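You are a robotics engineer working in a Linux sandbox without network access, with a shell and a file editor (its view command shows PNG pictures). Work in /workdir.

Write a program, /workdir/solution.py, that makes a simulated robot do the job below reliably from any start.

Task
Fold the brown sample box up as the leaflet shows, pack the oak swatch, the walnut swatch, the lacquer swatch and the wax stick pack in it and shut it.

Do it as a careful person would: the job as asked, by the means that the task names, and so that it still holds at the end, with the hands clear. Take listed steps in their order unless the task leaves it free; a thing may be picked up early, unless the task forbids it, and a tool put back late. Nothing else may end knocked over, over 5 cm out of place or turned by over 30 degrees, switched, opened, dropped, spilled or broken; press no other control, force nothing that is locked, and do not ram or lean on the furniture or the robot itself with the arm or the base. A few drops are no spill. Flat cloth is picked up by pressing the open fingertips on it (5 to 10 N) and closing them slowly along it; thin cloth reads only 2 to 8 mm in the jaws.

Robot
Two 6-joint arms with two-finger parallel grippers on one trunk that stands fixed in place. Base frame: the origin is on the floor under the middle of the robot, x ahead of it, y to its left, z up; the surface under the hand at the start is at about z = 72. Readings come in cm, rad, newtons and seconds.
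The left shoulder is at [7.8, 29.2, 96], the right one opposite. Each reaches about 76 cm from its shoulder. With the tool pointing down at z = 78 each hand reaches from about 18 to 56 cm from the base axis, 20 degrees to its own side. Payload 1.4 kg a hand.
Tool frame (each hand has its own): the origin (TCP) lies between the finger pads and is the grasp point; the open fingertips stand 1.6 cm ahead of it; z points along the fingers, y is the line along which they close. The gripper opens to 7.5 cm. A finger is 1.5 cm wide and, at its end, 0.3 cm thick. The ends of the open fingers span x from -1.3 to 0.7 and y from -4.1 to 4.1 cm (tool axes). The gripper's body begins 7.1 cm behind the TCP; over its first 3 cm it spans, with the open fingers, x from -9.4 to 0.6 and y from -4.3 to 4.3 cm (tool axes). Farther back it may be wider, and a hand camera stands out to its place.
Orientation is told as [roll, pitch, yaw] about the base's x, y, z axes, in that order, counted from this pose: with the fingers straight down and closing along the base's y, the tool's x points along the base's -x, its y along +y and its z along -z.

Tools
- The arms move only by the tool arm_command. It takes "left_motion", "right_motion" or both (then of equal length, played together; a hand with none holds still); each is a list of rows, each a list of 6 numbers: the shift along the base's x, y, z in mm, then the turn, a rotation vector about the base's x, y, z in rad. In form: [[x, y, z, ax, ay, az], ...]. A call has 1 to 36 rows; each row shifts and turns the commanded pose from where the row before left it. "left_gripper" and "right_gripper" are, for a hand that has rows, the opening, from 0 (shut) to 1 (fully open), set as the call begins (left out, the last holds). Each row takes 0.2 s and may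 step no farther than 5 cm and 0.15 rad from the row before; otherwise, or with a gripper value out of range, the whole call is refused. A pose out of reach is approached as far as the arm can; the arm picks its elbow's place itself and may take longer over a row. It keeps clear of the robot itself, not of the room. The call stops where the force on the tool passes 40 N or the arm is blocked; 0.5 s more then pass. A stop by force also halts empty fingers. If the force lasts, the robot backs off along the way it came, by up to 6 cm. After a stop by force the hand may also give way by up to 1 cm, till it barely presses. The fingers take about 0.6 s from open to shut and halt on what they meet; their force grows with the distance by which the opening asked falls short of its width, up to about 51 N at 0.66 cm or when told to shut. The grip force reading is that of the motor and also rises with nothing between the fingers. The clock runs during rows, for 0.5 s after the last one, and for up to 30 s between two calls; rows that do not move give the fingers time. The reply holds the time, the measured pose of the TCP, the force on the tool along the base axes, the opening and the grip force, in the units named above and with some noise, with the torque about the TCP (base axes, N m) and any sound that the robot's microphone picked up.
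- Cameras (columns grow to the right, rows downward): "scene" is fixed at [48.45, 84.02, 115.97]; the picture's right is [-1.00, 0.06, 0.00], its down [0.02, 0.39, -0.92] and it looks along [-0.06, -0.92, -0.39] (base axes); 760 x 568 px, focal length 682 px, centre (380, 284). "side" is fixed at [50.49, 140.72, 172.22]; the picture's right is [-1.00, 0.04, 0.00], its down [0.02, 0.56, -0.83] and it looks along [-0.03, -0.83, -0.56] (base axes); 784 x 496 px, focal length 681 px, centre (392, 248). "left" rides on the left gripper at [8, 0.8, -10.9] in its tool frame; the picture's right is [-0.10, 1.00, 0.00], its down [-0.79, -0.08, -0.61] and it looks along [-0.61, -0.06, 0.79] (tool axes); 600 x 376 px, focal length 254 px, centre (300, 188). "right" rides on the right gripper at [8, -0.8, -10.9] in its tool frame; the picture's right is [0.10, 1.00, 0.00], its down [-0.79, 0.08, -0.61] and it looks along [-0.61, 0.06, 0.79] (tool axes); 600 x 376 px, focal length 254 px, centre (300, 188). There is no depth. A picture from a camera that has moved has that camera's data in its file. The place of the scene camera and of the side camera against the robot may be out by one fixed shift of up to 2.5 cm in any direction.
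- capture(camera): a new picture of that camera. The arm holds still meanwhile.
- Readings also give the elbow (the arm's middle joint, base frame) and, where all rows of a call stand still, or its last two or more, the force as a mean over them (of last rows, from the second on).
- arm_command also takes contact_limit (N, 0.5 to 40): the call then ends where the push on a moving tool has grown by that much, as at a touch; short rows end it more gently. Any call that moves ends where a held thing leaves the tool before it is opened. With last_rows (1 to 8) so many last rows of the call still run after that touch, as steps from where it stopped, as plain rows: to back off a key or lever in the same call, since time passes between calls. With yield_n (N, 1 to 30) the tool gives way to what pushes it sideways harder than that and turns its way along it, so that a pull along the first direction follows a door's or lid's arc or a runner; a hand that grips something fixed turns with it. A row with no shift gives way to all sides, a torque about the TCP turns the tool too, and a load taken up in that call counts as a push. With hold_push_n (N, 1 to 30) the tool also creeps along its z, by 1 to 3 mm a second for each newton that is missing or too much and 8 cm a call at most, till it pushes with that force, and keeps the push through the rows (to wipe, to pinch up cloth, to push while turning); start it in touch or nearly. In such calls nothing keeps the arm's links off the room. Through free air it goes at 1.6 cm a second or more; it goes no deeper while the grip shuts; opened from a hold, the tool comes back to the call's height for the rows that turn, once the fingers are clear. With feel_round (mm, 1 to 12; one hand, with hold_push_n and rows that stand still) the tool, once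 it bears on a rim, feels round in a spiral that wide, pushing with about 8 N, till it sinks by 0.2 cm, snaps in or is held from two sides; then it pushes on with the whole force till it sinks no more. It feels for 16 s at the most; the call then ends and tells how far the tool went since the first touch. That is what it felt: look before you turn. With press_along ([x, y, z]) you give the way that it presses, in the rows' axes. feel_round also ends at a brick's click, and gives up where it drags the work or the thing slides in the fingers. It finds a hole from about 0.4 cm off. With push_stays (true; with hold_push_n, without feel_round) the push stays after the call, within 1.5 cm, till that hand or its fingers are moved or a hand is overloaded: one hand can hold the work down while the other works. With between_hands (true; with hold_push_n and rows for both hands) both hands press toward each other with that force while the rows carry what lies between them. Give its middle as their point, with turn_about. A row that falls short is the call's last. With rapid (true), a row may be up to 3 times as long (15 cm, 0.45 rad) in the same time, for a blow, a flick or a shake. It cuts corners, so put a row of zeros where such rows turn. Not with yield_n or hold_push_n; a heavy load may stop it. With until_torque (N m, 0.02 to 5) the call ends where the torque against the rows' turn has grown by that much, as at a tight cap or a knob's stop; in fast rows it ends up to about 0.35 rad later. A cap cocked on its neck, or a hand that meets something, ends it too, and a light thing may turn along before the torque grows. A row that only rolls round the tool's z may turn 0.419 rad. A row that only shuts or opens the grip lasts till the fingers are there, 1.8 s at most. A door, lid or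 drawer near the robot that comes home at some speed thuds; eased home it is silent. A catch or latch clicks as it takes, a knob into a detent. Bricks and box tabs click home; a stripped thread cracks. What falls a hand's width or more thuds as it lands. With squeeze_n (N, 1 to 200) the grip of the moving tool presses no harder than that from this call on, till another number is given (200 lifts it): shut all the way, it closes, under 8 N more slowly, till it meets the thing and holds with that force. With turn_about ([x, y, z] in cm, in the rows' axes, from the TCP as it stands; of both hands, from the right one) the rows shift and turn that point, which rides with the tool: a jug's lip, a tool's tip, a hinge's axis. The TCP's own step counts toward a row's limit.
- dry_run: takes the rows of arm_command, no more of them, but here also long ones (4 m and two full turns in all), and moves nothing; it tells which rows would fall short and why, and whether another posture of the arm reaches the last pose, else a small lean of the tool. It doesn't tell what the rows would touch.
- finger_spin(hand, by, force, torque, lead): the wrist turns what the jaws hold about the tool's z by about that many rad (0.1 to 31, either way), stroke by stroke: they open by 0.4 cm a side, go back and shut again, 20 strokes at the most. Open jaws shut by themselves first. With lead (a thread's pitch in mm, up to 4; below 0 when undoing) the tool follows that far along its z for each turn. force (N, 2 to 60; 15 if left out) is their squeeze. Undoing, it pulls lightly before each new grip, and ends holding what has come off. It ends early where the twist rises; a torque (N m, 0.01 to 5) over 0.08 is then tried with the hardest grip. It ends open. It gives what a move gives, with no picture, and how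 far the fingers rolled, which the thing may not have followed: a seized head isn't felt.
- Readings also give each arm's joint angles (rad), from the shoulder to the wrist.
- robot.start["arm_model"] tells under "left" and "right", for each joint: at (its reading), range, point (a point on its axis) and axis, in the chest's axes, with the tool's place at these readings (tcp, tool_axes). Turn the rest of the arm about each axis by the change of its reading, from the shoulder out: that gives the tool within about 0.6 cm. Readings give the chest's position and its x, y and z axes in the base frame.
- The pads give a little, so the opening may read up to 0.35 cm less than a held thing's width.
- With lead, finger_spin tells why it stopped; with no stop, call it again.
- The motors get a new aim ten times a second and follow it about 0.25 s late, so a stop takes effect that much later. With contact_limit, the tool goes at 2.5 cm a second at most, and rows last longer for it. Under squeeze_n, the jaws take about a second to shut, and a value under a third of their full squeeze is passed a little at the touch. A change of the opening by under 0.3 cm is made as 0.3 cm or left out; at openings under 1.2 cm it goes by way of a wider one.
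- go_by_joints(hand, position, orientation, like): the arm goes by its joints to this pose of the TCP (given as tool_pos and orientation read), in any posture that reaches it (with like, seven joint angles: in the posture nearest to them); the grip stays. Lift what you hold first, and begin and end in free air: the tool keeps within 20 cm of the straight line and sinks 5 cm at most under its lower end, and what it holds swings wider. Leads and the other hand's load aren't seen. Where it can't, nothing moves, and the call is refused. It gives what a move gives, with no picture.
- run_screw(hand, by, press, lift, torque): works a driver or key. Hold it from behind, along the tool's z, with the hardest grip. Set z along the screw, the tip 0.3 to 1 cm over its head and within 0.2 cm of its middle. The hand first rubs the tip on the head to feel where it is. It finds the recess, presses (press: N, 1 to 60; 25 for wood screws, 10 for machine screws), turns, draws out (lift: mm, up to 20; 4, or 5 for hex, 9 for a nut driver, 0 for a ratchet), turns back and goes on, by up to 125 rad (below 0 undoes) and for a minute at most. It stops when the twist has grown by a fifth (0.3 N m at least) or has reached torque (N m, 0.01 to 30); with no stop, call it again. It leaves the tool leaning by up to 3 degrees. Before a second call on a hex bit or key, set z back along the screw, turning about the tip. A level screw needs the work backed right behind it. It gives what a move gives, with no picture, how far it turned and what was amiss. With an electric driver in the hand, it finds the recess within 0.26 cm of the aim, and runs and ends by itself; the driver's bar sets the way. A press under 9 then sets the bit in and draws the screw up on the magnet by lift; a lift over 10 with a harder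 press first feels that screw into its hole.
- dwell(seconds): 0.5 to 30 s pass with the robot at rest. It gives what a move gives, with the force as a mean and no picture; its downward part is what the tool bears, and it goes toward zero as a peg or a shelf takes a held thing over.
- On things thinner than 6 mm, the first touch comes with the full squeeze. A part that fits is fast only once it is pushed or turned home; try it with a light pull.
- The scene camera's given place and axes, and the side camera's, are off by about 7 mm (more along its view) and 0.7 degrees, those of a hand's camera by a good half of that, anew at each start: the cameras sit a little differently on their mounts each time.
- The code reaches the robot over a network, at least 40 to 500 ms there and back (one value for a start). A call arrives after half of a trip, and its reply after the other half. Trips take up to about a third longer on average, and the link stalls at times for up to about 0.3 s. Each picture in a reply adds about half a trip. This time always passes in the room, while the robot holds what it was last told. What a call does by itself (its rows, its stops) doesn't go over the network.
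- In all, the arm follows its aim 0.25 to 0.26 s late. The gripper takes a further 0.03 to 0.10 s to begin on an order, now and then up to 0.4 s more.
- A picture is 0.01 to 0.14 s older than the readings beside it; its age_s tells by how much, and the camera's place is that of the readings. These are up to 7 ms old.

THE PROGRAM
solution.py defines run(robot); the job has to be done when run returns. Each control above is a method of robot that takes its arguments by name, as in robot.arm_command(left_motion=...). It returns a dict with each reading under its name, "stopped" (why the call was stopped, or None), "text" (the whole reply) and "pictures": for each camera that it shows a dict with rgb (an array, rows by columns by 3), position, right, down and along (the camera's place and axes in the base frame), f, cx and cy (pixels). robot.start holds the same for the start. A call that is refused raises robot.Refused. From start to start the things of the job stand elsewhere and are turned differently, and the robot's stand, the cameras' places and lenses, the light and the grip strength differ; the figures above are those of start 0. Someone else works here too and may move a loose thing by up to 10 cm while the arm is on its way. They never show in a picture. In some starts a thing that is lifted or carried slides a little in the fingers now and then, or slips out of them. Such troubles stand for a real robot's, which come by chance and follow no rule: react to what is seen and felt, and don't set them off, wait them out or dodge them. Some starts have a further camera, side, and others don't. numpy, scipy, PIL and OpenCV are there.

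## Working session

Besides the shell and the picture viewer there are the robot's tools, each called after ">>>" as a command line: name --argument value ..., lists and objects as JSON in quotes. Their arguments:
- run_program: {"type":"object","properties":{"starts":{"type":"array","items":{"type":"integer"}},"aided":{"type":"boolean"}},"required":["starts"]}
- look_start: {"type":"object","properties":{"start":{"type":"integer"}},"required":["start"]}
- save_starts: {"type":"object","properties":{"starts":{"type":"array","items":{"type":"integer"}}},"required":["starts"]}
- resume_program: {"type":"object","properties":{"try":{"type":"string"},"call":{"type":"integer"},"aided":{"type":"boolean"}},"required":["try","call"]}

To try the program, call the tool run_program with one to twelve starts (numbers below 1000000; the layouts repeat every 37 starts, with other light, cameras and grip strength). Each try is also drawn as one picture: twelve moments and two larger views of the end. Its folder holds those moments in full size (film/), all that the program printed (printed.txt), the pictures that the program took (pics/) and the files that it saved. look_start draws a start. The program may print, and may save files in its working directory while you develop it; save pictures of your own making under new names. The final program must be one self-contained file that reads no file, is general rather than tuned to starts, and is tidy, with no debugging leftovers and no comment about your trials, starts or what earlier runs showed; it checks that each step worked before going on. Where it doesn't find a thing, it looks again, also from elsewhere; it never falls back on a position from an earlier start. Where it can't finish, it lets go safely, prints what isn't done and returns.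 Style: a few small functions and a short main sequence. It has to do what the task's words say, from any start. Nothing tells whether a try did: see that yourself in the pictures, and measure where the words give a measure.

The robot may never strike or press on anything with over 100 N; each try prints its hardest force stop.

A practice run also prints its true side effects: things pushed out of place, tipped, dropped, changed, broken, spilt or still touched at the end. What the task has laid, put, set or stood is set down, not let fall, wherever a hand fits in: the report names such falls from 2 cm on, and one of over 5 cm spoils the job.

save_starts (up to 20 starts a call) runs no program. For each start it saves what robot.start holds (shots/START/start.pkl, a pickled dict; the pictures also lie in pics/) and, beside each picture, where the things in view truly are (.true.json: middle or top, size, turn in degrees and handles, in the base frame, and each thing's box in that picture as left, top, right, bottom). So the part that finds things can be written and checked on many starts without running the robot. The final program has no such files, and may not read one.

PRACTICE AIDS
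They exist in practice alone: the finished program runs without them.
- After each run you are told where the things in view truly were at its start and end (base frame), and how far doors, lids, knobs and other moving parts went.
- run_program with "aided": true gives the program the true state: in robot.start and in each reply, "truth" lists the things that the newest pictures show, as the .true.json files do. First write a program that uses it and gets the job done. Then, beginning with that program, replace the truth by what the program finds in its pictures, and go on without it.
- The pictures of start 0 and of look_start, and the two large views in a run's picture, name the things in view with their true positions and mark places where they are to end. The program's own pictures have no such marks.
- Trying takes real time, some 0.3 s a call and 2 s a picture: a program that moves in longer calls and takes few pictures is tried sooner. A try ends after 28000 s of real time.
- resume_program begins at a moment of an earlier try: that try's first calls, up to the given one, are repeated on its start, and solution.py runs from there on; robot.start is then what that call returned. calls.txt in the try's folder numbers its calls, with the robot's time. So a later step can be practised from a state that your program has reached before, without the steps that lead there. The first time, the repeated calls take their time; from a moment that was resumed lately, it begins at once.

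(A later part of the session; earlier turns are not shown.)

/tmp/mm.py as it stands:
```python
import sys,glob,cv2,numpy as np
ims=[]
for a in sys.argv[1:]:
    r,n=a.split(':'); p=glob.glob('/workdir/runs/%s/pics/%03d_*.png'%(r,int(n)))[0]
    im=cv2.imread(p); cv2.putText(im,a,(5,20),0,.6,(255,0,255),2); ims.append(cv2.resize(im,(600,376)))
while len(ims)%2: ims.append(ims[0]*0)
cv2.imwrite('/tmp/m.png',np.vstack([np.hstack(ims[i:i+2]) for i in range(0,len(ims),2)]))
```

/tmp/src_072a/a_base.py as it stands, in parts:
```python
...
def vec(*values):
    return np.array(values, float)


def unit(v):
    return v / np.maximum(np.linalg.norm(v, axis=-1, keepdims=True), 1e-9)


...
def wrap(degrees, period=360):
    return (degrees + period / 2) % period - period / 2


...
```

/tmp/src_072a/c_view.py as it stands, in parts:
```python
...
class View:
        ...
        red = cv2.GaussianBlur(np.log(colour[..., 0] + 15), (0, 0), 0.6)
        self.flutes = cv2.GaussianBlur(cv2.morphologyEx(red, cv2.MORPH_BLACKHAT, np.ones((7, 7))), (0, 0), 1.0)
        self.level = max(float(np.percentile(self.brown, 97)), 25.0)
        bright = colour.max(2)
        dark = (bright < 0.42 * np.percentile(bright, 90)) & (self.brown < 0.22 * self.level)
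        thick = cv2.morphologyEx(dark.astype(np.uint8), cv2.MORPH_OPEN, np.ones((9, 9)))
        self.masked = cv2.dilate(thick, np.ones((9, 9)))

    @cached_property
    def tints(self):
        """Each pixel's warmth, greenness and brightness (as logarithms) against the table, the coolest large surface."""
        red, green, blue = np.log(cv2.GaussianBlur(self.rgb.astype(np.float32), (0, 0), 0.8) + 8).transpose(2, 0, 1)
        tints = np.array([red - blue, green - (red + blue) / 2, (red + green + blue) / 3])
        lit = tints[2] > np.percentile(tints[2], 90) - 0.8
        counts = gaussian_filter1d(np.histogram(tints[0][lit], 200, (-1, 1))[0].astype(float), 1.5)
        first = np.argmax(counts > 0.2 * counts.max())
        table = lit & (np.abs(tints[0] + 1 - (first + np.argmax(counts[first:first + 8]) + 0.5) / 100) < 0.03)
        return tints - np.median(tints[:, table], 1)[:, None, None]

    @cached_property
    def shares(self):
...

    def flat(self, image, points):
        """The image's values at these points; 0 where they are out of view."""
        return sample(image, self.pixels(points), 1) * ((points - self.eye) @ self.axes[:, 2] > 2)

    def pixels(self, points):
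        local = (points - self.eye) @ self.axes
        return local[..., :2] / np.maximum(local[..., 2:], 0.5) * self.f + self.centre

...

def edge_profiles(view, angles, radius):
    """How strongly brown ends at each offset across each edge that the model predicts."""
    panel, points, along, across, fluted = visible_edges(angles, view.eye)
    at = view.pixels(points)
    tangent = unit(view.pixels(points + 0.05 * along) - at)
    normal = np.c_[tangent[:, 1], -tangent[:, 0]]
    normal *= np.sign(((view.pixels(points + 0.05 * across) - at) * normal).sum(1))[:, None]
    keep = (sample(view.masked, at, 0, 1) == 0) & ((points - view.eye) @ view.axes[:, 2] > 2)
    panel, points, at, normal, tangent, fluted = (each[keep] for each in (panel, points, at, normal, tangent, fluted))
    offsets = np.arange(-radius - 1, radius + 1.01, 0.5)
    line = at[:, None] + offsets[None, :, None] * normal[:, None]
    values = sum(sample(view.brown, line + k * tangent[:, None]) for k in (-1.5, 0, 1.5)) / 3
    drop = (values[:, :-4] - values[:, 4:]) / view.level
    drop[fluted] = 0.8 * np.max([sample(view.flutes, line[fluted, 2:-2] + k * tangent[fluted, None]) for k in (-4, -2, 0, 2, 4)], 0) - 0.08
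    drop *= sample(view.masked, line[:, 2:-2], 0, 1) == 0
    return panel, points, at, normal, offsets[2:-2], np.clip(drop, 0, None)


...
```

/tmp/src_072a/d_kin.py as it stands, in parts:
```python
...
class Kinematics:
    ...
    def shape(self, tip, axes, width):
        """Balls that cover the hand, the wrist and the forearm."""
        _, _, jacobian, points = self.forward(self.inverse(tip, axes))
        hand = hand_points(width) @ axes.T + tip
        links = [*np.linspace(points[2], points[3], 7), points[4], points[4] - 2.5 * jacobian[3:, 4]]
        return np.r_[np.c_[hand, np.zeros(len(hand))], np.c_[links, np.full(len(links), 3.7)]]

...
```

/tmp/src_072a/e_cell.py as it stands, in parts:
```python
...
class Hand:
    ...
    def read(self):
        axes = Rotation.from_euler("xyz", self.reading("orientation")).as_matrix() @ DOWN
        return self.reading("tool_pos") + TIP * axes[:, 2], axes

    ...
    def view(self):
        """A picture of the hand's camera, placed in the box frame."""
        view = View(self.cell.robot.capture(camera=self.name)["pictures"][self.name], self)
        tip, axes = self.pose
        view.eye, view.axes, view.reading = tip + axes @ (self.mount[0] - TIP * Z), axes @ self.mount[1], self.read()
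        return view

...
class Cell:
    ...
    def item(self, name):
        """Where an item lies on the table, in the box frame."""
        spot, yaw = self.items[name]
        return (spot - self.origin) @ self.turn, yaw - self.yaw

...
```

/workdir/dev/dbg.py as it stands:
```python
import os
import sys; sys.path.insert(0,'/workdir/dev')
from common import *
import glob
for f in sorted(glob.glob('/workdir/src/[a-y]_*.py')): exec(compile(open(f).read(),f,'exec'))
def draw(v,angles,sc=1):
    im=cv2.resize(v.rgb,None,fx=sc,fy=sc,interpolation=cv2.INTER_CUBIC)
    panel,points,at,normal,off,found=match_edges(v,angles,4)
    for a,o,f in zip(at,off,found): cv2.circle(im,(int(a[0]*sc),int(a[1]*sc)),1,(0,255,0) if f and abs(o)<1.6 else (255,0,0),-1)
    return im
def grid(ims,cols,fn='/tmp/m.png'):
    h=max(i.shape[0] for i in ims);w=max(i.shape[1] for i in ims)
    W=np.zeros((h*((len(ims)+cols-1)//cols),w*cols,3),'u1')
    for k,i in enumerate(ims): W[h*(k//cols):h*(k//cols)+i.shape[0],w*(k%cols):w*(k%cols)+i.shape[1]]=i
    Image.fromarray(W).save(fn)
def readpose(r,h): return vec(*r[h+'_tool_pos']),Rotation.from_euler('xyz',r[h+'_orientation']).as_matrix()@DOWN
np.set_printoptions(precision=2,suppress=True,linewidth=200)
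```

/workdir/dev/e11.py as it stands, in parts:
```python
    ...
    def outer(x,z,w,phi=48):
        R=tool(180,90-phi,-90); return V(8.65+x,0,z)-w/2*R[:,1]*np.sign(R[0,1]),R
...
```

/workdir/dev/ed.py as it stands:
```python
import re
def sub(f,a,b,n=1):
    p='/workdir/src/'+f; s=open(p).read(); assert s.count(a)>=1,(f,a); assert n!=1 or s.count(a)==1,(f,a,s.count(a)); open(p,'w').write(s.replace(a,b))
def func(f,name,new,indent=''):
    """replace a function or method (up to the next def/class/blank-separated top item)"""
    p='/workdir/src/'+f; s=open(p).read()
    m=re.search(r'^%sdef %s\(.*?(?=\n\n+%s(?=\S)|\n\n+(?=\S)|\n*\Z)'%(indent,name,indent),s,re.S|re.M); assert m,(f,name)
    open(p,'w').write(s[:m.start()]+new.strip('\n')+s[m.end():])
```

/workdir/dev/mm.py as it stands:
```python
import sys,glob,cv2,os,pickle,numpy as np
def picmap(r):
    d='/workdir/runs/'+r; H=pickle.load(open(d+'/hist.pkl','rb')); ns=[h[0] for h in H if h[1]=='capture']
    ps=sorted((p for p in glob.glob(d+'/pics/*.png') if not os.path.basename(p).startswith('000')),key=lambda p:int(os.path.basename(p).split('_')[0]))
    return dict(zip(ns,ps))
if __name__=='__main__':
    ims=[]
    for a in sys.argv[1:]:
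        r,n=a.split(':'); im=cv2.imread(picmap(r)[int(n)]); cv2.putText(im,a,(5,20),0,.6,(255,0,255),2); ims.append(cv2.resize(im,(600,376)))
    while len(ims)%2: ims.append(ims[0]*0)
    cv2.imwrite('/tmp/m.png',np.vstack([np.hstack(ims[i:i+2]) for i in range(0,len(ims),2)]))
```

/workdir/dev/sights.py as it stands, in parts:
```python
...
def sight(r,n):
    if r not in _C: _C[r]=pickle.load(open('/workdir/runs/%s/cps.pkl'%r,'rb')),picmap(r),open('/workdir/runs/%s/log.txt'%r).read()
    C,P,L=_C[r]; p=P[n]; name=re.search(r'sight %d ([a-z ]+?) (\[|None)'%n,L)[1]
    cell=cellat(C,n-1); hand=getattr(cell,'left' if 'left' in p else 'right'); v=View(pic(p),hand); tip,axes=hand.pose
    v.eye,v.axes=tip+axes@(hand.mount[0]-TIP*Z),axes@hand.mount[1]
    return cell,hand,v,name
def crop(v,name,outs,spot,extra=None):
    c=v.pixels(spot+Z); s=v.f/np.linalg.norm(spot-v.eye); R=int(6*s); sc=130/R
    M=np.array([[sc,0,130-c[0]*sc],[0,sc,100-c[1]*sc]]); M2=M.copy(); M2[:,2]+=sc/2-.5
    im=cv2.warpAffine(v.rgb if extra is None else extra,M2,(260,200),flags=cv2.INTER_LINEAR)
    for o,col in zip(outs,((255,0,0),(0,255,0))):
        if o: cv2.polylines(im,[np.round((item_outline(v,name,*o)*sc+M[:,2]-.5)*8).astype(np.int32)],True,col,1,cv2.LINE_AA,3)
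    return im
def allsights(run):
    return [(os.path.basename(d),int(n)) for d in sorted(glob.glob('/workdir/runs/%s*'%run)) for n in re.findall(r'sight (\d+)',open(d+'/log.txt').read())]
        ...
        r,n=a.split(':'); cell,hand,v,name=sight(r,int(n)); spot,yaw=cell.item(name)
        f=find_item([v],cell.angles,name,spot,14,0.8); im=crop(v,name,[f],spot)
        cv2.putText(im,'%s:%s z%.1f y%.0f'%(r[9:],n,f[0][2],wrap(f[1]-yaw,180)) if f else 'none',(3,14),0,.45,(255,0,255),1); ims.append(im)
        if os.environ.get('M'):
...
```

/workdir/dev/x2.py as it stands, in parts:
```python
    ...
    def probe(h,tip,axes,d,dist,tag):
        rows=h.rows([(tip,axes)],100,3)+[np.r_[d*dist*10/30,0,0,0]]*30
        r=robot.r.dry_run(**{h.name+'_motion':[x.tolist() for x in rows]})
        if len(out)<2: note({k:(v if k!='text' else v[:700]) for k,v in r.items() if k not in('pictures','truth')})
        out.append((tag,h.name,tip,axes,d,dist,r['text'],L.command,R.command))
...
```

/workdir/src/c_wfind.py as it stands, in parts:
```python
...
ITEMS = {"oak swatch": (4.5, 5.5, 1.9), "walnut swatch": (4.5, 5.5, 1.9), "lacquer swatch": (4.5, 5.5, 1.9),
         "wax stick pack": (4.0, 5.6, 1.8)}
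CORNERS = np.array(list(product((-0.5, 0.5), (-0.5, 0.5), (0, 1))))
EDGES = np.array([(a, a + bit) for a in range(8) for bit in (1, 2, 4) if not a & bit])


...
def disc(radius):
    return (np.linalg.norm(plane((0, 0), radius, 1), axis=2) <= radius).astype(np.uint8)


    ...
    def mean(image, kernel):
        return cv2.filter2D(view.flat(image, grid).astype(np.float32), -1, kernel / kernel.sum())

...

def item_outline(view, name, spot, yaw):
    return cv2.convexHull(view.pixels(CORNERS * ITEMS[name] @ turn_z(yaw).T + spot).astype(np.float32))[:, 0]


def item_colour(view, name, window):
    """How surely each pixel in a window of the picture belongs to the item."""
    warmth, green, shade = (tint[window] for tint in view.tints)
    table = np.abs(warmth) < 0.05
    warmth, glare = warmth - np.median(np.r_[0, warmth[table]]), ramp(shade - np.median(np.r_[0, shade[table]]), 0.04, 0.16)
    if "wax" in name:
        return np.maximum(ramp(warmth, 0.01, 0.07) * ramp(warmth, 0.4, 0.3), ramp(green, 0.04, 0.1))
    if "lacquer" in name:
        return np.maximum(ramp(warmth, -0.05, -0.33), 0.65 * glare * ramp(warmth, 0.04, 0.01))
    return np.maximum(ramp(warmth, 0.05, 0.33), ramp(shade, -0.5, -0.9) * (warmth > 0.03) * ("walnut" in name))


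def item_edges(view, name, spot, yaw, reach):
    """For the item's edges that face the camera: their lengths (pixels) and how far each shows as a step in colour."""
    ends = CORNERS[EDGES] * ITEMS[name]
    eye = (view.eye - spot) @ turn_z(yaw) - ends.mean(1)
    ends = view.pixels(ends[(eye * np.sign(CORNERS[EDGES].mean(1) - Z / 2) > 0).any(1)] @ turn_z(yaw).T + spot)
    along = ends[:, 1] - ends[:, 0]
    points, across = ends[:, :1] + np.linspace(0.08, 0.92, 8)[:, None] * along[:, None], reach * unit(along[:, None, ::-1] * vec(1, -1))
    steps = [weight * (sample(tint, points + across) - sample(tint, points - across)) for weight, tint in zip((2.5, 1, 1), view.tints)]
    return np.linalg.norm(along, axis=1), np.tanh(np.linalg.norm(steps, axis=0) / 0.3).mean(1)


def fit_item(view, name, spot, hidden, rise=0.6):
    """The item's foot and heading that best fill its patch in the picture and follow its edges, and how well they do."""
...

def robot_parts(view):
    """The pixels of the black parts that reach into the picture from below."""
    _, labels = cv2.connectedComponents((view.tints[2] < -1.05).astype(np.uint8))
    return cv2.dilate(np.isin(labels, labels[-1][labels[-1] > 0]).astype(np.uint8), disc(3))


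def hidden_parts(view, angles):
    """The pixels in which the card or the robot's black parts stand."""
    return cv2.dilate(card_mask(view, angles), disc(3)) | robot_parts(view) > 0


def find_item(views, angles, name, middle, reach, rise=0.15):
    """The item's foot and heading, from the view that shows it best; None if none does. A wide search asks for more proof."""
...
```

View /tmp/m.png

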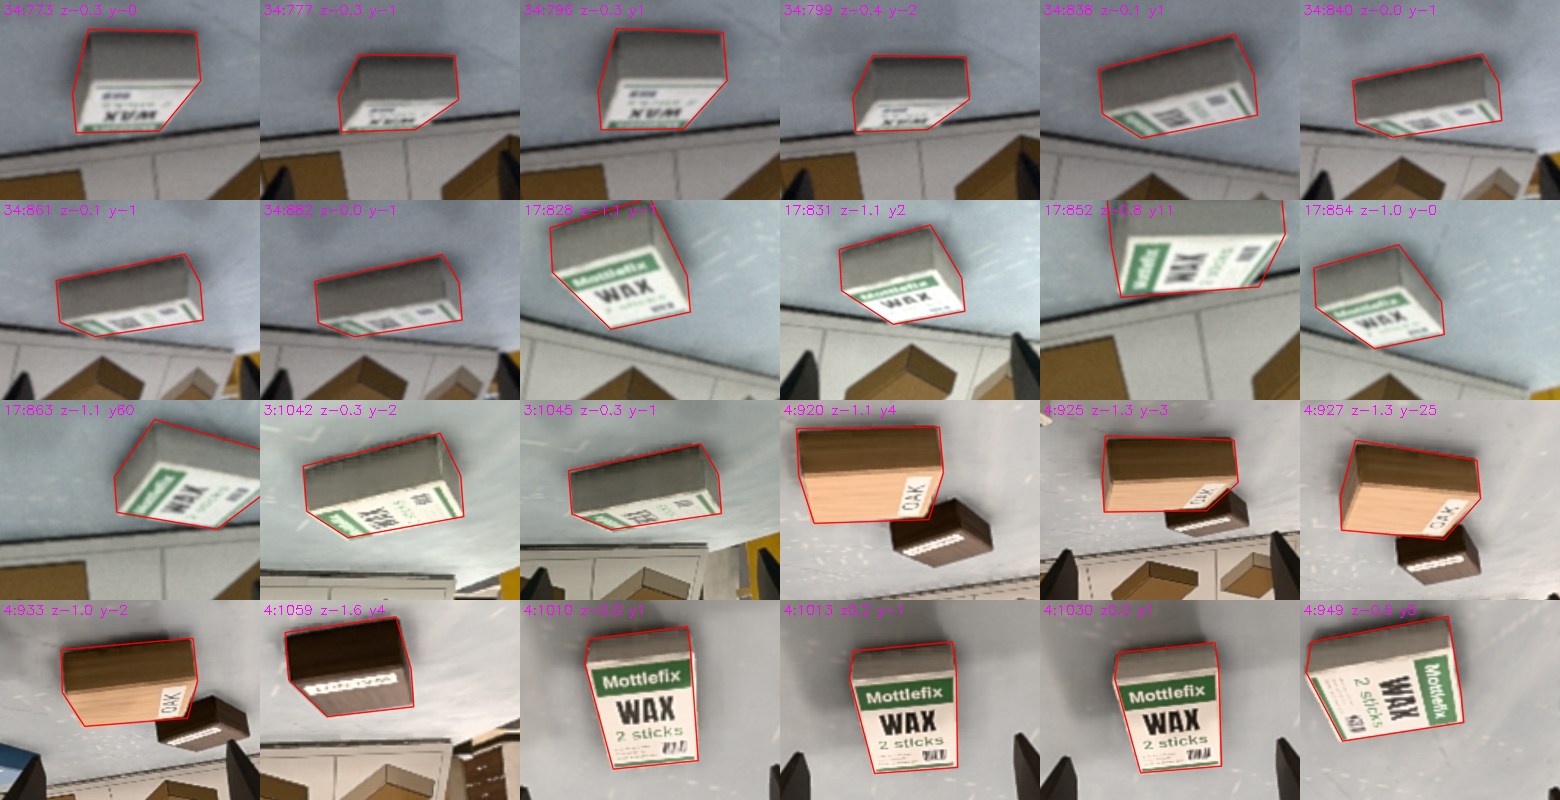

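```bash
cd /workdir; cat > /tmp/t1.py <<'E'
import sys; sys.argv=sys.argv[:1]
__name__='x'
exec(open('/workdir/dev/sights.py').read())
last=None
for r,n in allsights('071'):
    try: cell,hand,v,name=sight(r,n)
    except Exception as e: print(r,n,'ERR',e); continue
    spot,yaw=cell.item(name); hid=hidden_parts(v,cell.angles)
    s,y,fill=fit_item(v,name,spot,hid,0.8); L,S=item_edges(v,name,s,y,max(1.2,.08*v.f/np.linalg.norm(s-v.eye))); e=L@S/L.sum()
    f=find_item([v],cell.angles,name,spot,14,0.8)
    d=None if not f else np.linalg.norm(f[0]-s)
    if fill<.75 or e<.7 or d is None or d>.4 or abs(s[2])>1 or np.linalg.norm((s-spot)[:2])>2.5: print(r[9:],n,name[:3],(s-spot).round(1),'y%.0f fill %.2f edge %.2f'%(wrap(y-yaw,180),fill,e),'| search',f and ((f[0]-spot).round(1),round(wrap(f[1]-yaw,180))))
print(len(allsights('071')))
E
(time python3 /tmp/t1.py) 2>&1 | tail -60 > /tmp/o1.txt & python3 dev/surv3.py $(cd runs; ls -d 071_start* 070_start* 2>/dev/null) ; wait; cat /tmp/o1.txt
```

```text
070_start0 5  | oak 0.5  -0 | wal 0.7  -0 | lac 0.6  -0 | wax 0.5   0
070_start10 5  | oak 0.5  -0 | wal 0.7   0 | lac 0.6  -0 | wax 0.8   0
070_start12 5  | oak 0.8   1 | wal 0.7   1 | lac 0.6  -0 | wax 0.7   0
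070_start22 5  | oak 0.7  -2 | wal 0.8  -1 | lac 0.5  -1 | wax 0.6  -0
070_start29 5  | oak 0.1   2 | wal 0.4  -0 | lac 0.3   1 | wax 0.4  -2
070_start6 5  | oak 0.3   2 | wal 0.4   2 | lac 0.1   1 | wax 0.1  -0
071_start0 5  | oak 0.5  -0 | wal 0.7   0 | lac 0.6  -0 | wax 0.5   1
071_start10 5  | oak 0.5  -0 | wal 0.7   0 | lac 0.6  -0 | wax 0.8   0
071_start12 5  | oak 0.8   1 | wal 0.7   1 | lac 0.6  -0 | wax 0.7  -0
071_start14 5  | oak 0.1   0 | wal 0.9  -1 | lac 0.8  -1 | wax 0.3   1
071_start17 5  | oak 0.7   1 | wal 0.6   0 | lac 0.9   1 | wax 0.9  -1
071_start22 5  | oak 0.4  -1 | wal 0.7  -1 | lac 0.5  -1 | wax 0.5  -0
071_start26 5  | oak 0.1  -0 | wal 0.8   1 | lac 0.2  -1 | wax 0.8  -1
071_start29 5  | oak 0.1   2 | wal 0.4  -0 | lac 0.3   1 | wax 0.4  -1
071_start3 5  | oak 0.6  -0 | wal 0.5  -2 | lac 0.3  -1 | wax 0.7   1
071_start34 5  | oak 0.6   0 | wal 0.8   1 | lac 0.1   2 | wax 0.8  -1
071_start4 5  | oak 1.3   0 | wal 1.2  -1 | lac 0.9   1 | wax 1.4  -2
071_start6 5  | oak 0.3   2 | wal 0.4   2 | lac 0.2   1 | wax 0.1  -0
17 790 lac [-0.8  0.3 -0.9] y4 fill 0.60 edge 0.87 | search (array([-0.7,  0.3, -0.8]), 4)
17 812 lac [-0.2  0.3 -0.6] y1 fill 0.67 edge 0.87 | search (array([-0.2,  0.3, -0.6]), 1)
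17 828 wax [ 0.2  0.8 -1.1] y-1 fill 0.96 edge 0.66 | search (array([ 0.2,  0.8, -1.1]), -1)
17 831 wax [ 0.  -0.1 -0.4] y-3 fill 0.92 edge 0.54 | search (array([-0.9,  0.3, -1.1]), 2)
17 852 wax [ 1.5 -4.2  2.2] y-89 fill 0.99 edge 0.44 | search (array([ 0.2, -2.7, -0.8]), 11)
17 854 wax [-2.1  2.4 -1. ] y-0 fill 0.95 edge 0.66 | search (array([-2.1,  2.4, -1. ]), 0)
17 856 wax [ 0.4 -1.5  0.4] y56 fill 0.84 edge 0.50 | search (array([ 0.3, -1.4,  0.4]), 56)
17 858 wax [-1.9  1.3 -1.1] y-83 fill 0.94 edge 0.66 | search (array([-1.9,  1.3, -1.1]), -83)
17 861 wax [-0.7  0.2 -0.4] y-90 fill 0.94 edge 0.53 | search (array([-1.8,  0.4, -1.1]), -86)
17 863 wax [-2.8 -0.8 -1. ] y62 fill 0.98 edge 0.60 | search (array([-2.8, -0.9, -1.1]), 60)
22 956 wal [-0.4  1.9 -0.5] y-1 fill 0.52 edge 0.97 | search (array([-0.4,  1.9, -0.5]), -1)
22 959 wal [ 0.3  0.  -0.7] y1 fill 0.68 edge 0.96 | search (array([ 0.3,  0. , -0.7]), 1)
22 998 wax [ 0.3  0.5 -0.1] y-0 fill 0.93 edge 0.74 | search (array([ 0.5,  0.9, -0.3]), -2)
26 160 lac [0.6 0.  0.6] y88 fill 0.66 edge 0.85 | search (array([ 0.6, -0. ,  0.6]), 88)
26 781 oak [-10.7   3.8  -0.8] y82 fill 0.40 edge 0.85 | search (array([ 6.6,  2.4, -0.5]), 3)
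26 829 wal [ 0.6  0.5 -0.3] y-2 fill 0.73 edge 0.97 | search (array([ 0.6,  0.5, -0.3]), -3)
29 14 lac [ 19.7 -13.1  -0.2] y73 fill 0.00 edge 0.55 | search (array([-4.7,  2. , -1.9]), 85)
29 29 lac [ 0.7 -0.5  0.1] y-1 fill 0.73 edge 0.93 | search (array([ 0.7, -0.5,  0.1]), 0)
29 32 lac [0.4 0.1 0.1] y1 fill 0.77 edge 0.90 | search (array([ 2.2, -1.5, -1.2]), -88)
3 177 lac [-1.2 -1.6  0.2] y14 fill 0.76 edge 0.96 | search (array([-3. , -3.4, -1.4]), -76)
3 179 lac [-0.6 -1.9 -0.4] y89 fill 0.58 edge 0.80 | search (array([-0.7, -3. , -0.8]), -71)
3 970 oak [-0.5 -0.1 -0.3] y6 fill 0.94 edge 0.91 | search (array([-4. ,  0.2, -2. ]), -84)
3 1004 wal [-1.1  0.5 -0.5] y13 fill 0.68 edge 0.95 | search (array([-1.1,  0.5, -0.5]), 13)
3 1006 wal [-0.1  0.4 -0.7] y4 fill 0.73 edge 0.93 | search (array([ 0. ,  0.3, -0.6]), 4)
34 702 wal [-0.3 -0.3 -0.2] y-1 fill 0.54 edge 0.91 | search (array([-0.3, -0.3, -0.3]), -1)
34 705 wal [-0.1  0.6 -0.7] y-0 fill 0.62 edge 0.90 | search (array([-0. ,  0.6, -0.7]), 0)
34 719 wal [ 0.2 -0.3 -1. ] y14 fill 0.59 edge 0.91 | search (array([ 0.3, -0.5, -0.6]), 14)
34 721 wal [-0.3  0.5 -1. ] y6 fill 0.69 edge 0.90 | search (array([-0.3,  0.5, -1. ]), 6)
34 755 lac [ 0.  -0.5 -0.8] y-8 fill 0.64 edge 0.92 | search (array([ 0. , -0.5, -0.8]), -8)
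34 757 lac [ 0.1  0.4 -0.8] y-0 fill 0.67 edge 0.95 | search (array([ 0.1,  0.4, -0.8]), 0)
34 817 wax [ 0.  -0.4 -0.3] y1 fill 0.96 edge 0.67 | search (array([ 0. , -0.4, -0.3]), 2)
34 838 wax [-0.2 -0.5 -0.1] y0 fill 0.97 edge 0.69 | search (array([-0.2, -0.5, -0.1]), 1)
34 840 wax [-0.7  0.1 -0. ] y-1 fill 0.97 edge 0.69 | search (array([-0.7,  0.1, -0. ]), -1)
34 859 wax [-0.1 -0.5 -0.2] y1 fill 0.97 edge 0.69 | search (array([-0.1, -0.5, -0.2]), 1)
34 861 wax [-0.9  0.1 -0.1] y-1 fill 0.97 edge 0.68 | search (array([-0.9,  0.1, -0.1]), -1)
34 880 wax [-0.3 -0.5 -0.3] y1 fill 0.97 edge 0.70 | search (array([-0.3, -0.5, -0.3]), 1)
34 882 wax [-0.8  0.1 -0. ] y-1 fill 0.97 edge 0.69 | search (array([-0.8,  0.1, -0. ]), -1)
4 920 oak [ 1.3 -1.6  0.7] y-68 fill 0.68 edge 0.61 | search (array([ 1.5,  0.7, -1.1]), 4)
4 925 oak [-0.2 -1.2  0. ] y-67 fill 0.80 edge 0.66 | search (array([-0.2,  1. , -1.3]), -3)
4 927 oak [-0.1  2.3 -1.3] y-25 fill 0.94 edge 0.93 | search (array([-0.1,  2.3, -1.3]), -25)
4 929 oak [-1.   1.3 -1.1] y-3 fill 0.88 edge 0.94 | search (array([-1. ,  1.3, -1.1]), -3)
4 968 lac [-0.4 -0.1 -0.6] y-5 fill 0.78 edge 0.89 | search (array([ 0. , -0.2, -0.5]), 1)
4 974 lac [-0.6  0.1 -0.4] y2 fill 0.69 edge 0.85 | search (array([-0.5,  0.1, -0.4]), 3)
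4 1059 wal [-1.7  3.4 -0.8] y-0 fill -0.14 edge 0.73 | search (array([ 0.2,  1.8, -1.6]), 4)
4 1062 wal [-0.5  0.8 -1.1] y3 fill 0.66 edge 0.94 | search None
4 1064 wal [-3.2 -4.1  1.4] y-1 fill 0.87 edge 0.87 | search (array([  2.8, -14.7,  -0.5]), -73)
4 1066 wal [ 2.5 -5.3  2.7] y-77 fill 0.81 edge 0.50 | search (array([ 8.8, -5.7,  5.8]), -84)
4 1068 wal [ 1.4 -7.1  9.4] y-87 fill 0.72 edge 0.50 | search (array([ 7.9, -2.8,  8.2]), -89)
4 1070 wal [ 0.4 -7.1  9.4] y-83 fill 0.70 edge 0.61 | search (array([ 3.7, -0.1,  4. ]), 75)
6 28 lac [0.6 0.3 0.2] y-2 fill 0.64 edge 0.95 | search (array([0.7, 0.4, 0.2]), -2)
6 31 lac [0.2 0.1 0.2] y0 fill 0.68 edge 0.95 | search (array([0.2, 0.1, 0.2]), 0)
6 777 oak [-0.7 -2.5 -1.5] y0 fill 0.96 edge 0.90 | search (array([-0.7, -2.4, -1.5]), 0)
6 802 wal [-1.6 -1.2 -0.8] y-3 fill 0.70 edge 0.95 | search (array([-1.6, -1.2, -0.8]), -3)
6 827 lac [-0.2  0.2 -1.1] y-1 fill 0.77 edge 0.95 | search (array([-0.2,  0.2, -1.1]), -1)
6 847 wax [-0.3  0.4 -0.6] y-0 fill 0.99 edge 0.82 | search (array([-0.2,  0.3, -0.2]), -1)
151

real	1m48.343s
user	1m47.252s
sys	0m0.292s
```

```bash
cd /workdir; cat > /tmp/e1.py <<'E'
exec(open('/workdir/dev/ed.py').read())
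s=open('/workdir/src/c_wfind.py').read()
a=s.index('def item_edges('); b=s.index('def robot_parts(')
s=s[:a]+'''def item_match(view, name, poses, gain, reach):
    """For poses (foot and heading) of an item: its area in the picture, the gain over it, and how its edges follow steps in colour."""
    turns = Rotation.from_rotvec(np.outer(poses[:, 3], Z), degrees=True).as_matrix()
    corners = view.pixels(CORNERS * ITEMS[name] @ turns.transpose(0, 2, 1) + poses[:, None, :3])
    faces, ticks = corners[:, FACES], np.linspace(0.06, 0.94, 8)
    one, two = faces[:, :, 2] - faces[:, :, 0], faces[:, :, 3] - faces[:, :, 1]
    areas = np.maximum(one[..., 1] * two[..., 0] - one[..., 0] * two[..., 1], 0) / 2
    blend = np.array([[(1 - u) * (1 - v), u * (1 - v), u * v, (1 - u) * v] for u, v in product(ticks, ticks)])
    along = np.roll(faces, -1, 2) - faces
    points, across = faces[..., None, :] + ticks[:, None] * along[..., None, :], reach * unit(along[..., None, ::-1] * vec(1, -1))
    steps = np.linalg.norm(probe(view.contrasts, points + across) - probe(view.contrasts, points - across), axis=-1)
    shown = (areas > 0)[..., None] * (1 - 0.5 * (areas > 0)[:, NEIGHBOURS] * (NEIGHBOURS >= 0))
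    edges = (shown * np.linalg.norm(along, axis=-1) * (np.tanh(steps / 0.3).mean(-1) - 0.5)).sum((1, 2))
    return areas.sum(1), (areas * probe(gain, blend @ faces).mean((-1, -2))).sum(1), edges


def fit_item(view, name, spot, hidden, rise):
    """The item's foot and heading that best fill its patch in the picture and follow its edges, and how well they fill it."""
    scale, sight = view.f / np.linalg.norm(spot - view.eye), unit(spot - view.eye)
    own = item_colour(view, name, np.linalg.norm(np.indices(hidden.shape).T - view.pixels(spot), axis=2).T < 8 * scale) * ~hidden
    gain = (2 * cv2.morphologyEx(own.astype(np.float32), cv2.MORPH_CLOSE, disc(int(0.5 * scale))) - 1) * ~hidden
    random = np.random.default_rng(0)
    spread = np.array([[1.5, 0, 0, 0], [0, 1.5, 0, 0], [*sight * 1.5 * rise / max(-sight[2], 0.3), 0], [0, 0, 0, 12]])
    poses = np.array([vec(*spot, yaw) + random.normal(size=(100, 4)) @ spread for yaw in range(0, 180, 30)])
    for reach in np.geomspace(0.6, 0.06, 16):
        area, filled, edges = (each.reshape(poses.shape[:2]) for each in item_match(view, name, poses.reshape(-1, 4), gain, max(reach * scale, 1.2)))
        costs = 0.5 * (poses[..., 2] / rise) ** 2 - filled / scale ** 2 - 1.2 * edges / scale
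        best, at = np.take_along_axis(poses, np.argsort(costs)[:, :14, None], 1), np.unravel_index(costs.argmin(), costs.shape)
        found = poses[at][:3], poses[at][3], filled[at] / max(area[at], 1)
        fresh = best[:, random.integers(0, 5, 86)] + 0.3 * random.normal(size=(86, 14)) @ (best - best.mean(1, keepdims=True))
        poses = np.concatenate([best, fresh], 1)
    return found


'''+s[b:]
open('/workdir/src/c_wfind.py','w').write(s)
sub('c_wfind.py','''EDGES = np.array([(a, a + bit) for a in range(8) for bit in (1, 2, 4) if not a & bit])
''','''FACES = np.array([(1, 5, 7, 3), (0, 4, 5, 1), (4, 6, 7, 5), (6, 2, 3, 7), (2, 0, 1, 3)])
NEIGHBOURS = np.array([(1, 2, 3, 4), (-1, 2, 0, 4), (-1, 3, 0, 1), (-1, 4, 0, 2), (-1, 1, 0, 3)])
''')
sub('c_wfind.py','''def item_colour(view, name, window):
    """How surely each pixel in a window of the picture belongs to the item."""
    warmth, green, shade = (tint[window] for tint in view.tints)
    table = np.abs(warmth) < 0.05
''','''def item_colour(view, name, near):
    """How surely each pixel belongs to the item, judged against the table in the pixels near it."""
    warmth, green, shade = view.tints
    table = near & (np.abs(warmth) < 0.05)
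''')
sub('c_view.py','''    def flat(self, image, points):''','''    @cached_property
    def contrasts(self):
        return np.ascontiguousarray(self.tints.transpose(1, 2, 0) * vec(2.5, 1, 1), np.float32)

    def flat(self, image, points):''')
sub('c_view.py','''def edge_profiles(''','''def probe(image, pixels):
    """All channels of the image at very many pixels."""
    places = (pixels.reshape(len(pixels), -1, 2) - 0.5).astype(np.float32)
    return cv2.remap(image, places, None, cv2.INTER_LINEAR).reshape(*pixels.shape[:-1], -1)


def edge_profiles(''')
s=open('/workdir/src/c_wfind.py').read()
a=s.index('def item_outline('); b=s.index('def item_colour(')
outline=s[a:b]; open('/workdir/src/c_wfind.py','w').write(s[:a]+s[b:])
d=open('/workdir/dev/sights.py').read()
if 'def item_outline' not in d: open('/workdir/dev/sights.py','w').write(d.replace('def crop(',outline+'def crop('))
E
python3 /tmp/e1.py; time python3 dev/sights.py 071_start34:{773,777,799,840} 071_start17:{828,831,852,856,861,863} 071_start3:{177,179,970} 071_start4:{920,925,927,933,1059,1013,949} 071_start29:{14,32} 071_start6:{777,847}
```

```text
real	0m5.966s
user	0m6.033s
sys	0m0.353s
```

View /tmp/m.png

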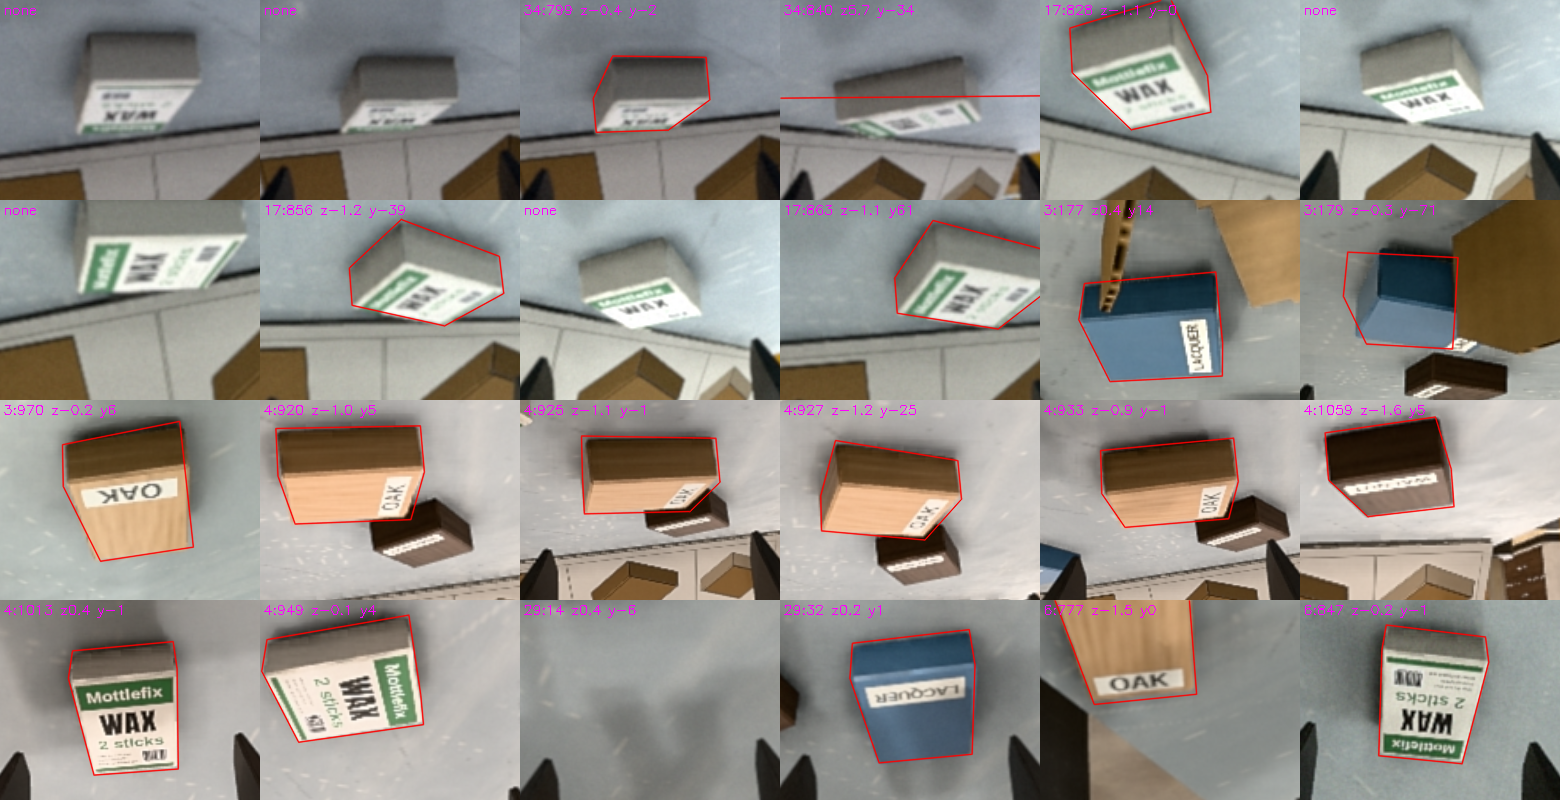

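```bash
cd /workdir; cat > /tmp/e1.py <<'E'
exec(open('/workdir/dev/ed.py').read())
sub('c_wfind.py','''def item_match(view, name, poses, gain, reach):''','''def item_match(view, name, poses, gain, open_view, reach):''')
sub('c_wfind.py','''(np.tanh(steps / 0.3).mean(-1) - 0.5)).sum((1, 2))''','''((np.tanh(steps / 0.3) - 0.5) * probe(open_view, points)[..., 0]).mean(-1)).sum((1, 2))''')
sub('c_wfind.py','''        area, filled, edges = (each.reshape(poses.shape[:2]) for each in item_match(view, name, poses.reshape(-1, 4), gain, max(reach * scale, 1.2)))
        costs = 0.5 * (poses[..., 2] / rise) ** 2 - filled / scale ** 2 - 1.2 * edges / scale
''','''        match = item_match(view, name, poses.reshape(-1, 4), gain, 1 - hidden.astype(np.float32), max(reach * scale, 1.2))
        (area, filled, edges), scales = np.reshape(match, (3, *poses.shape[:2])), view.f / np.linalg.norm(poses[..., :3] - view.eye, axis=2)
        costs = 0.5 * (poses[..., 2] / rise) ** 2 - filled / (scales * np.minimum(scale, scales)) - 1.2 * edges / scales
        costs += 100 * (np.abs(poses[..., 2]) > 2.7 * rise) + 100 * (np.linalg.norm(poses[..., :3] - spot, axis=2) > 5)
''')
E
python3 /tmp/e1.py; time python3 dev/sights.py 071_start34:{773,777,799,840} 071_start17:{828,831,852,856,861,863} 071_start3:{177,179,970} 071_start4:{920,925,927,933,1059,1013,949} 071_start29:{14,32} 071_start6:{777,847}
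```

```text
real	0m4.818s
user	0m4.887s
sys	0m0.248s
```

View /tmp/m.png

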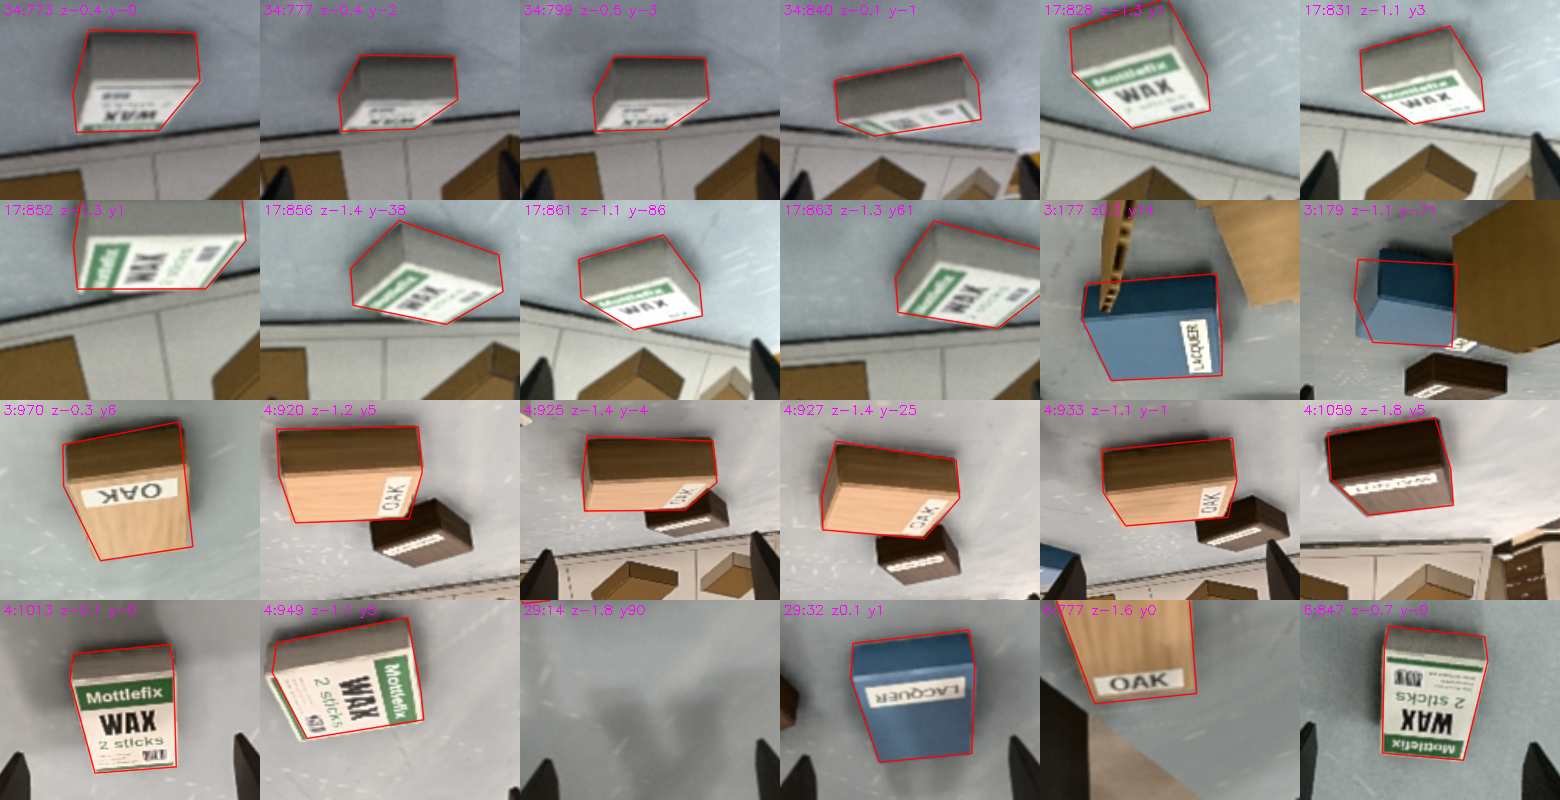

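```bash
cd /workdir; sed -i 's|filled / (scales \* np.minimum(scale, scales))|filled / (scale * scales)|' src/c_wfind.py; cat > /tmp/t1.py <<'E'
import sys; sys.argv=sys.argv[:1]
__name__='x'
exec(open('/workdir/dev/sights.py').read())
last=None; odd=[]
for r,n in allsights('071'):
    cell,hand,v,name=sight(r,n)
    spot,yaw=cell.item(name); hid=hidden_parts(v,cell.angles)
    s,y,fill=fit_item(v,name,spot,hid,0.8)
    f=find_item([v],cell.angles,name,spot,14,0.8)
    d=None if not f else np.linalg.norm(f[0]-s)
    jump=last and last[0]==(r,name) and n-last[1]<6 and f and last[2] and np.linalg.norm(f[0]-last[2][0])
    if fill<.5 or d is None or d>.4 or jump and jump>.8: print(r[9:],n,name[:3],(s-spot).round(1),'y%.0f fill %.2f'%(wrap(y-yaw,180),fill),'| search',f and ((f[0]-spot).round(1),round(wrap(f[1]-yaw,180))),'jump',jump and (f[0]-last[2][0]).round(1))
    last=(r,name),n,f
E
(time python3 /tmp/t1.py) 2>&1 | tail -60 > /tmp/o1.txt & python3 dev/surv3.py $(cd runs; ls -d 071_start*) ; wait; cat /tmp/o1.txt
```

```text
071_start0 5  | oak 0.5   0 | wal 0.6   0 | lac 0.6   0 | wax 0.5   0
071_start10 5  | oak 0.5  -0 | wal 0.7   0 | lac 0.6  -0 | wax 0.8  -0
071_start12 5  | oak 0.8   1 | wal 0.6   1 | lac 0.5  -0 | wax 0.7   0
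071_start14 5  | oak 0.1   0 | wal 0.8  -1 | lac 0.3   0 | wax 0.3   1
071_start17 5  | oak 0.7   1 | wal 0.6  -0 | lac 0.9   1 | wax 0.8  -1
071_start22 5  | oak 0.3   0 | wal 0.7  -1 | lac 0.1  -0 | wax 0.5  -0
071_start26 5  | oak 0.1  -1 | wal 0.8   1 | lac 0.3   1 | wax 0.8  -1
071_start29 5  | oak 0.2  -0 | wal 0.4  -0 | lac 0.3   2 | wax 0.3   0
071_start3 5  | oak 0.5   0 | wal 0.4  -2 | lac 0.1  -2 | wax 0.7   0
071_start34 5  | oak 0.5  -0 | wal 0.8  -0 | lac 0.1   2 | wax 0.8   1
071_start4 5  | oak 1.3  -0 | wal 1.2  -1 | lac 0.9   1 | wax 1.3  -2
071_start6 5  | oak 0.3   2 | wal 0.4   1 | lac 0.1   1 | wax 0.1  -1
0 33 oak [0.2 0.2 0.4] y-0 fill 0.80 | search (array([0.4, 0. , 0.8]), -1) jump [0.3 0.1 0.1]
0 826 wal [-0.9 -0.3 -1.2] y-1 fill 0.34 | search (array([-0.9, -0.3, -1.2]), -1) jump False
10 737 wax [-0.8 -0.5 -0.3] y-5 fill 0.49 | search (array([-0.8, -0.4, -0.3]), -5) jump False
10 740 wax [-0.9 -4.9 -0.4] y6 fill 0.98 | search (array([-0.4, -5.3, -0. ]), 6) jump [-0.1 -5.7  0.3]
17 766 wal [-0.3 -0.4 -0.7] y0 fill 0.87 | search (array([-0.7, -0.9, -2. ]), -89) jump [-0.4 -0.2  0. ]
17 787 lac [-0.1  1.5 -1.2] y4 fill 0.62 | search (array([ 0.6,  1.3, -0.9]), 2) jump False
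17 790 lac [-2.9  0.6 -1.7] y-85 fill 0.79 | search (array([ 0.7,  0.8, -0.5]), -86) jump [1.1 0.7 0.4]
22 956 wal [-0.4  2.  -0.5] y-0 fill 0.33 | search (array([-0.4,  2. , -0.6]), 0) jump False
26 160 lac [-0.3 -0.1  0.3] y0 fill 0.83 | search (array([-0.7,  0.5,  0.1]), -89) jump [ 0.2 -0.2  0.3]
26 781 oak [ 4.2  2.4 -1.2] y72 fill 0.21 | search (array([ 6.6,  2.4, -0.5]), 3) jump [ 6.7  2.3 -0.2]
26 848 lac [-0.5  2.   0.3] y-0 fill 0.79 | search (array([-0.9,  1.9, -0.7]), 5) jump False
29 14 lac [-4.3  1.8 -1.7] y88 fill 0.33 | search (array([-7. ,  4.7,  0.3]), -6) jump [-6.9  4.6  0.1]
3 179 lac [-0.9 -2.  -0.5] y-71 fill 0.85 | search (array([-0.7, -3.5, -1. ]), -71) jump [-0.8 -3.6 -1.2]
3 182 lac [1.1 0.6 0.1] y85 fill 0.91 | search (array([1.1, 0.6, 0.1]), 85) jump [1.  2.2 1.1]
3 991 wal [-0.1  0.9 -0.8] y-1 fill 0.90 | search (array([ 0.3,  0.1, -0.4]), -1) jump [ 1.4 -2.   1.3]
34 738 lac [ 0.3  0.1 -0.2] y-2 fill 0.81 | search (array([-0.1,  0.7, -0.5]), -5) jump False
34 799 wax [-0.5  1.7 -0.5] y-3 fill 0.98 | search (array([-0.6,  1.7, -0.5]), -3) jump [-0.   0.8 -0.2]
4 1062 wal [-1.3  1.6 -1.5] y4 fill 0.65 | search None jump None
4 1064 wal [-3.2 -3.4  1.6] y18 fill 0.98 | search (array([  2.2, -15.4,  -0.7]), -81) jump None
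4 1066 wal [-2.1 -4.5 -0.4] y-41 fill 0.96 | search (array([14.2, -1.5,  0.5]), 38) jump [20.   1.8  1.2]
4 1068 wal [-0.9 -4.6  1.3] y33 fill 0.88 | search (array([16.2,  6.4,  1.1]), -3) jump [11.2  3.1  0.6]
4 1070 wal [ 0.2 -3.4  1.5] y-84 fill 0.97 | search (array([5.4, 2.4, 0.5]), 71) jump [ 2.3 -0.2 -0.6]
6 780 oak [ 0.5  1.9 -0.9] y2 fill 0.84 | search (array([ 0.5,  1.9, -0.9]), 2) jump [-0.3  1.2  0.6]
6 844 wax [ 2.1  0.3 -0.2] y-3 fill 0.99 | search (array([ 2. ,  0.4, -0.7]), -5) jump False

real	0m49.444s
user	0m46.045s
sys	0m3.889s
```

```bash
cd /workdir; python3 - <<'E'
d=open('/workdir/dev/sights.py').read()
d=d.replace("im=crop(v,name,[f],spot)\n","im=crop(v,name,[f,fit_item(v,name,spot,hidden_parts(v,cell.angles),.8)[:2]],spot)\n")
open('/workdir/dev/sights.py','w').write(d)
E
python3 dev/sights.py 071_start17:{762,766,787,790} 071_start26:{160,848} 071_start3:{989,991} 071_start34:738 071_start6:{780,844} 071_start0:{33,826} 071_start10:{737,740} 071_start22:956 071_start4:{1062,1064}
```

```text
(no output)
```

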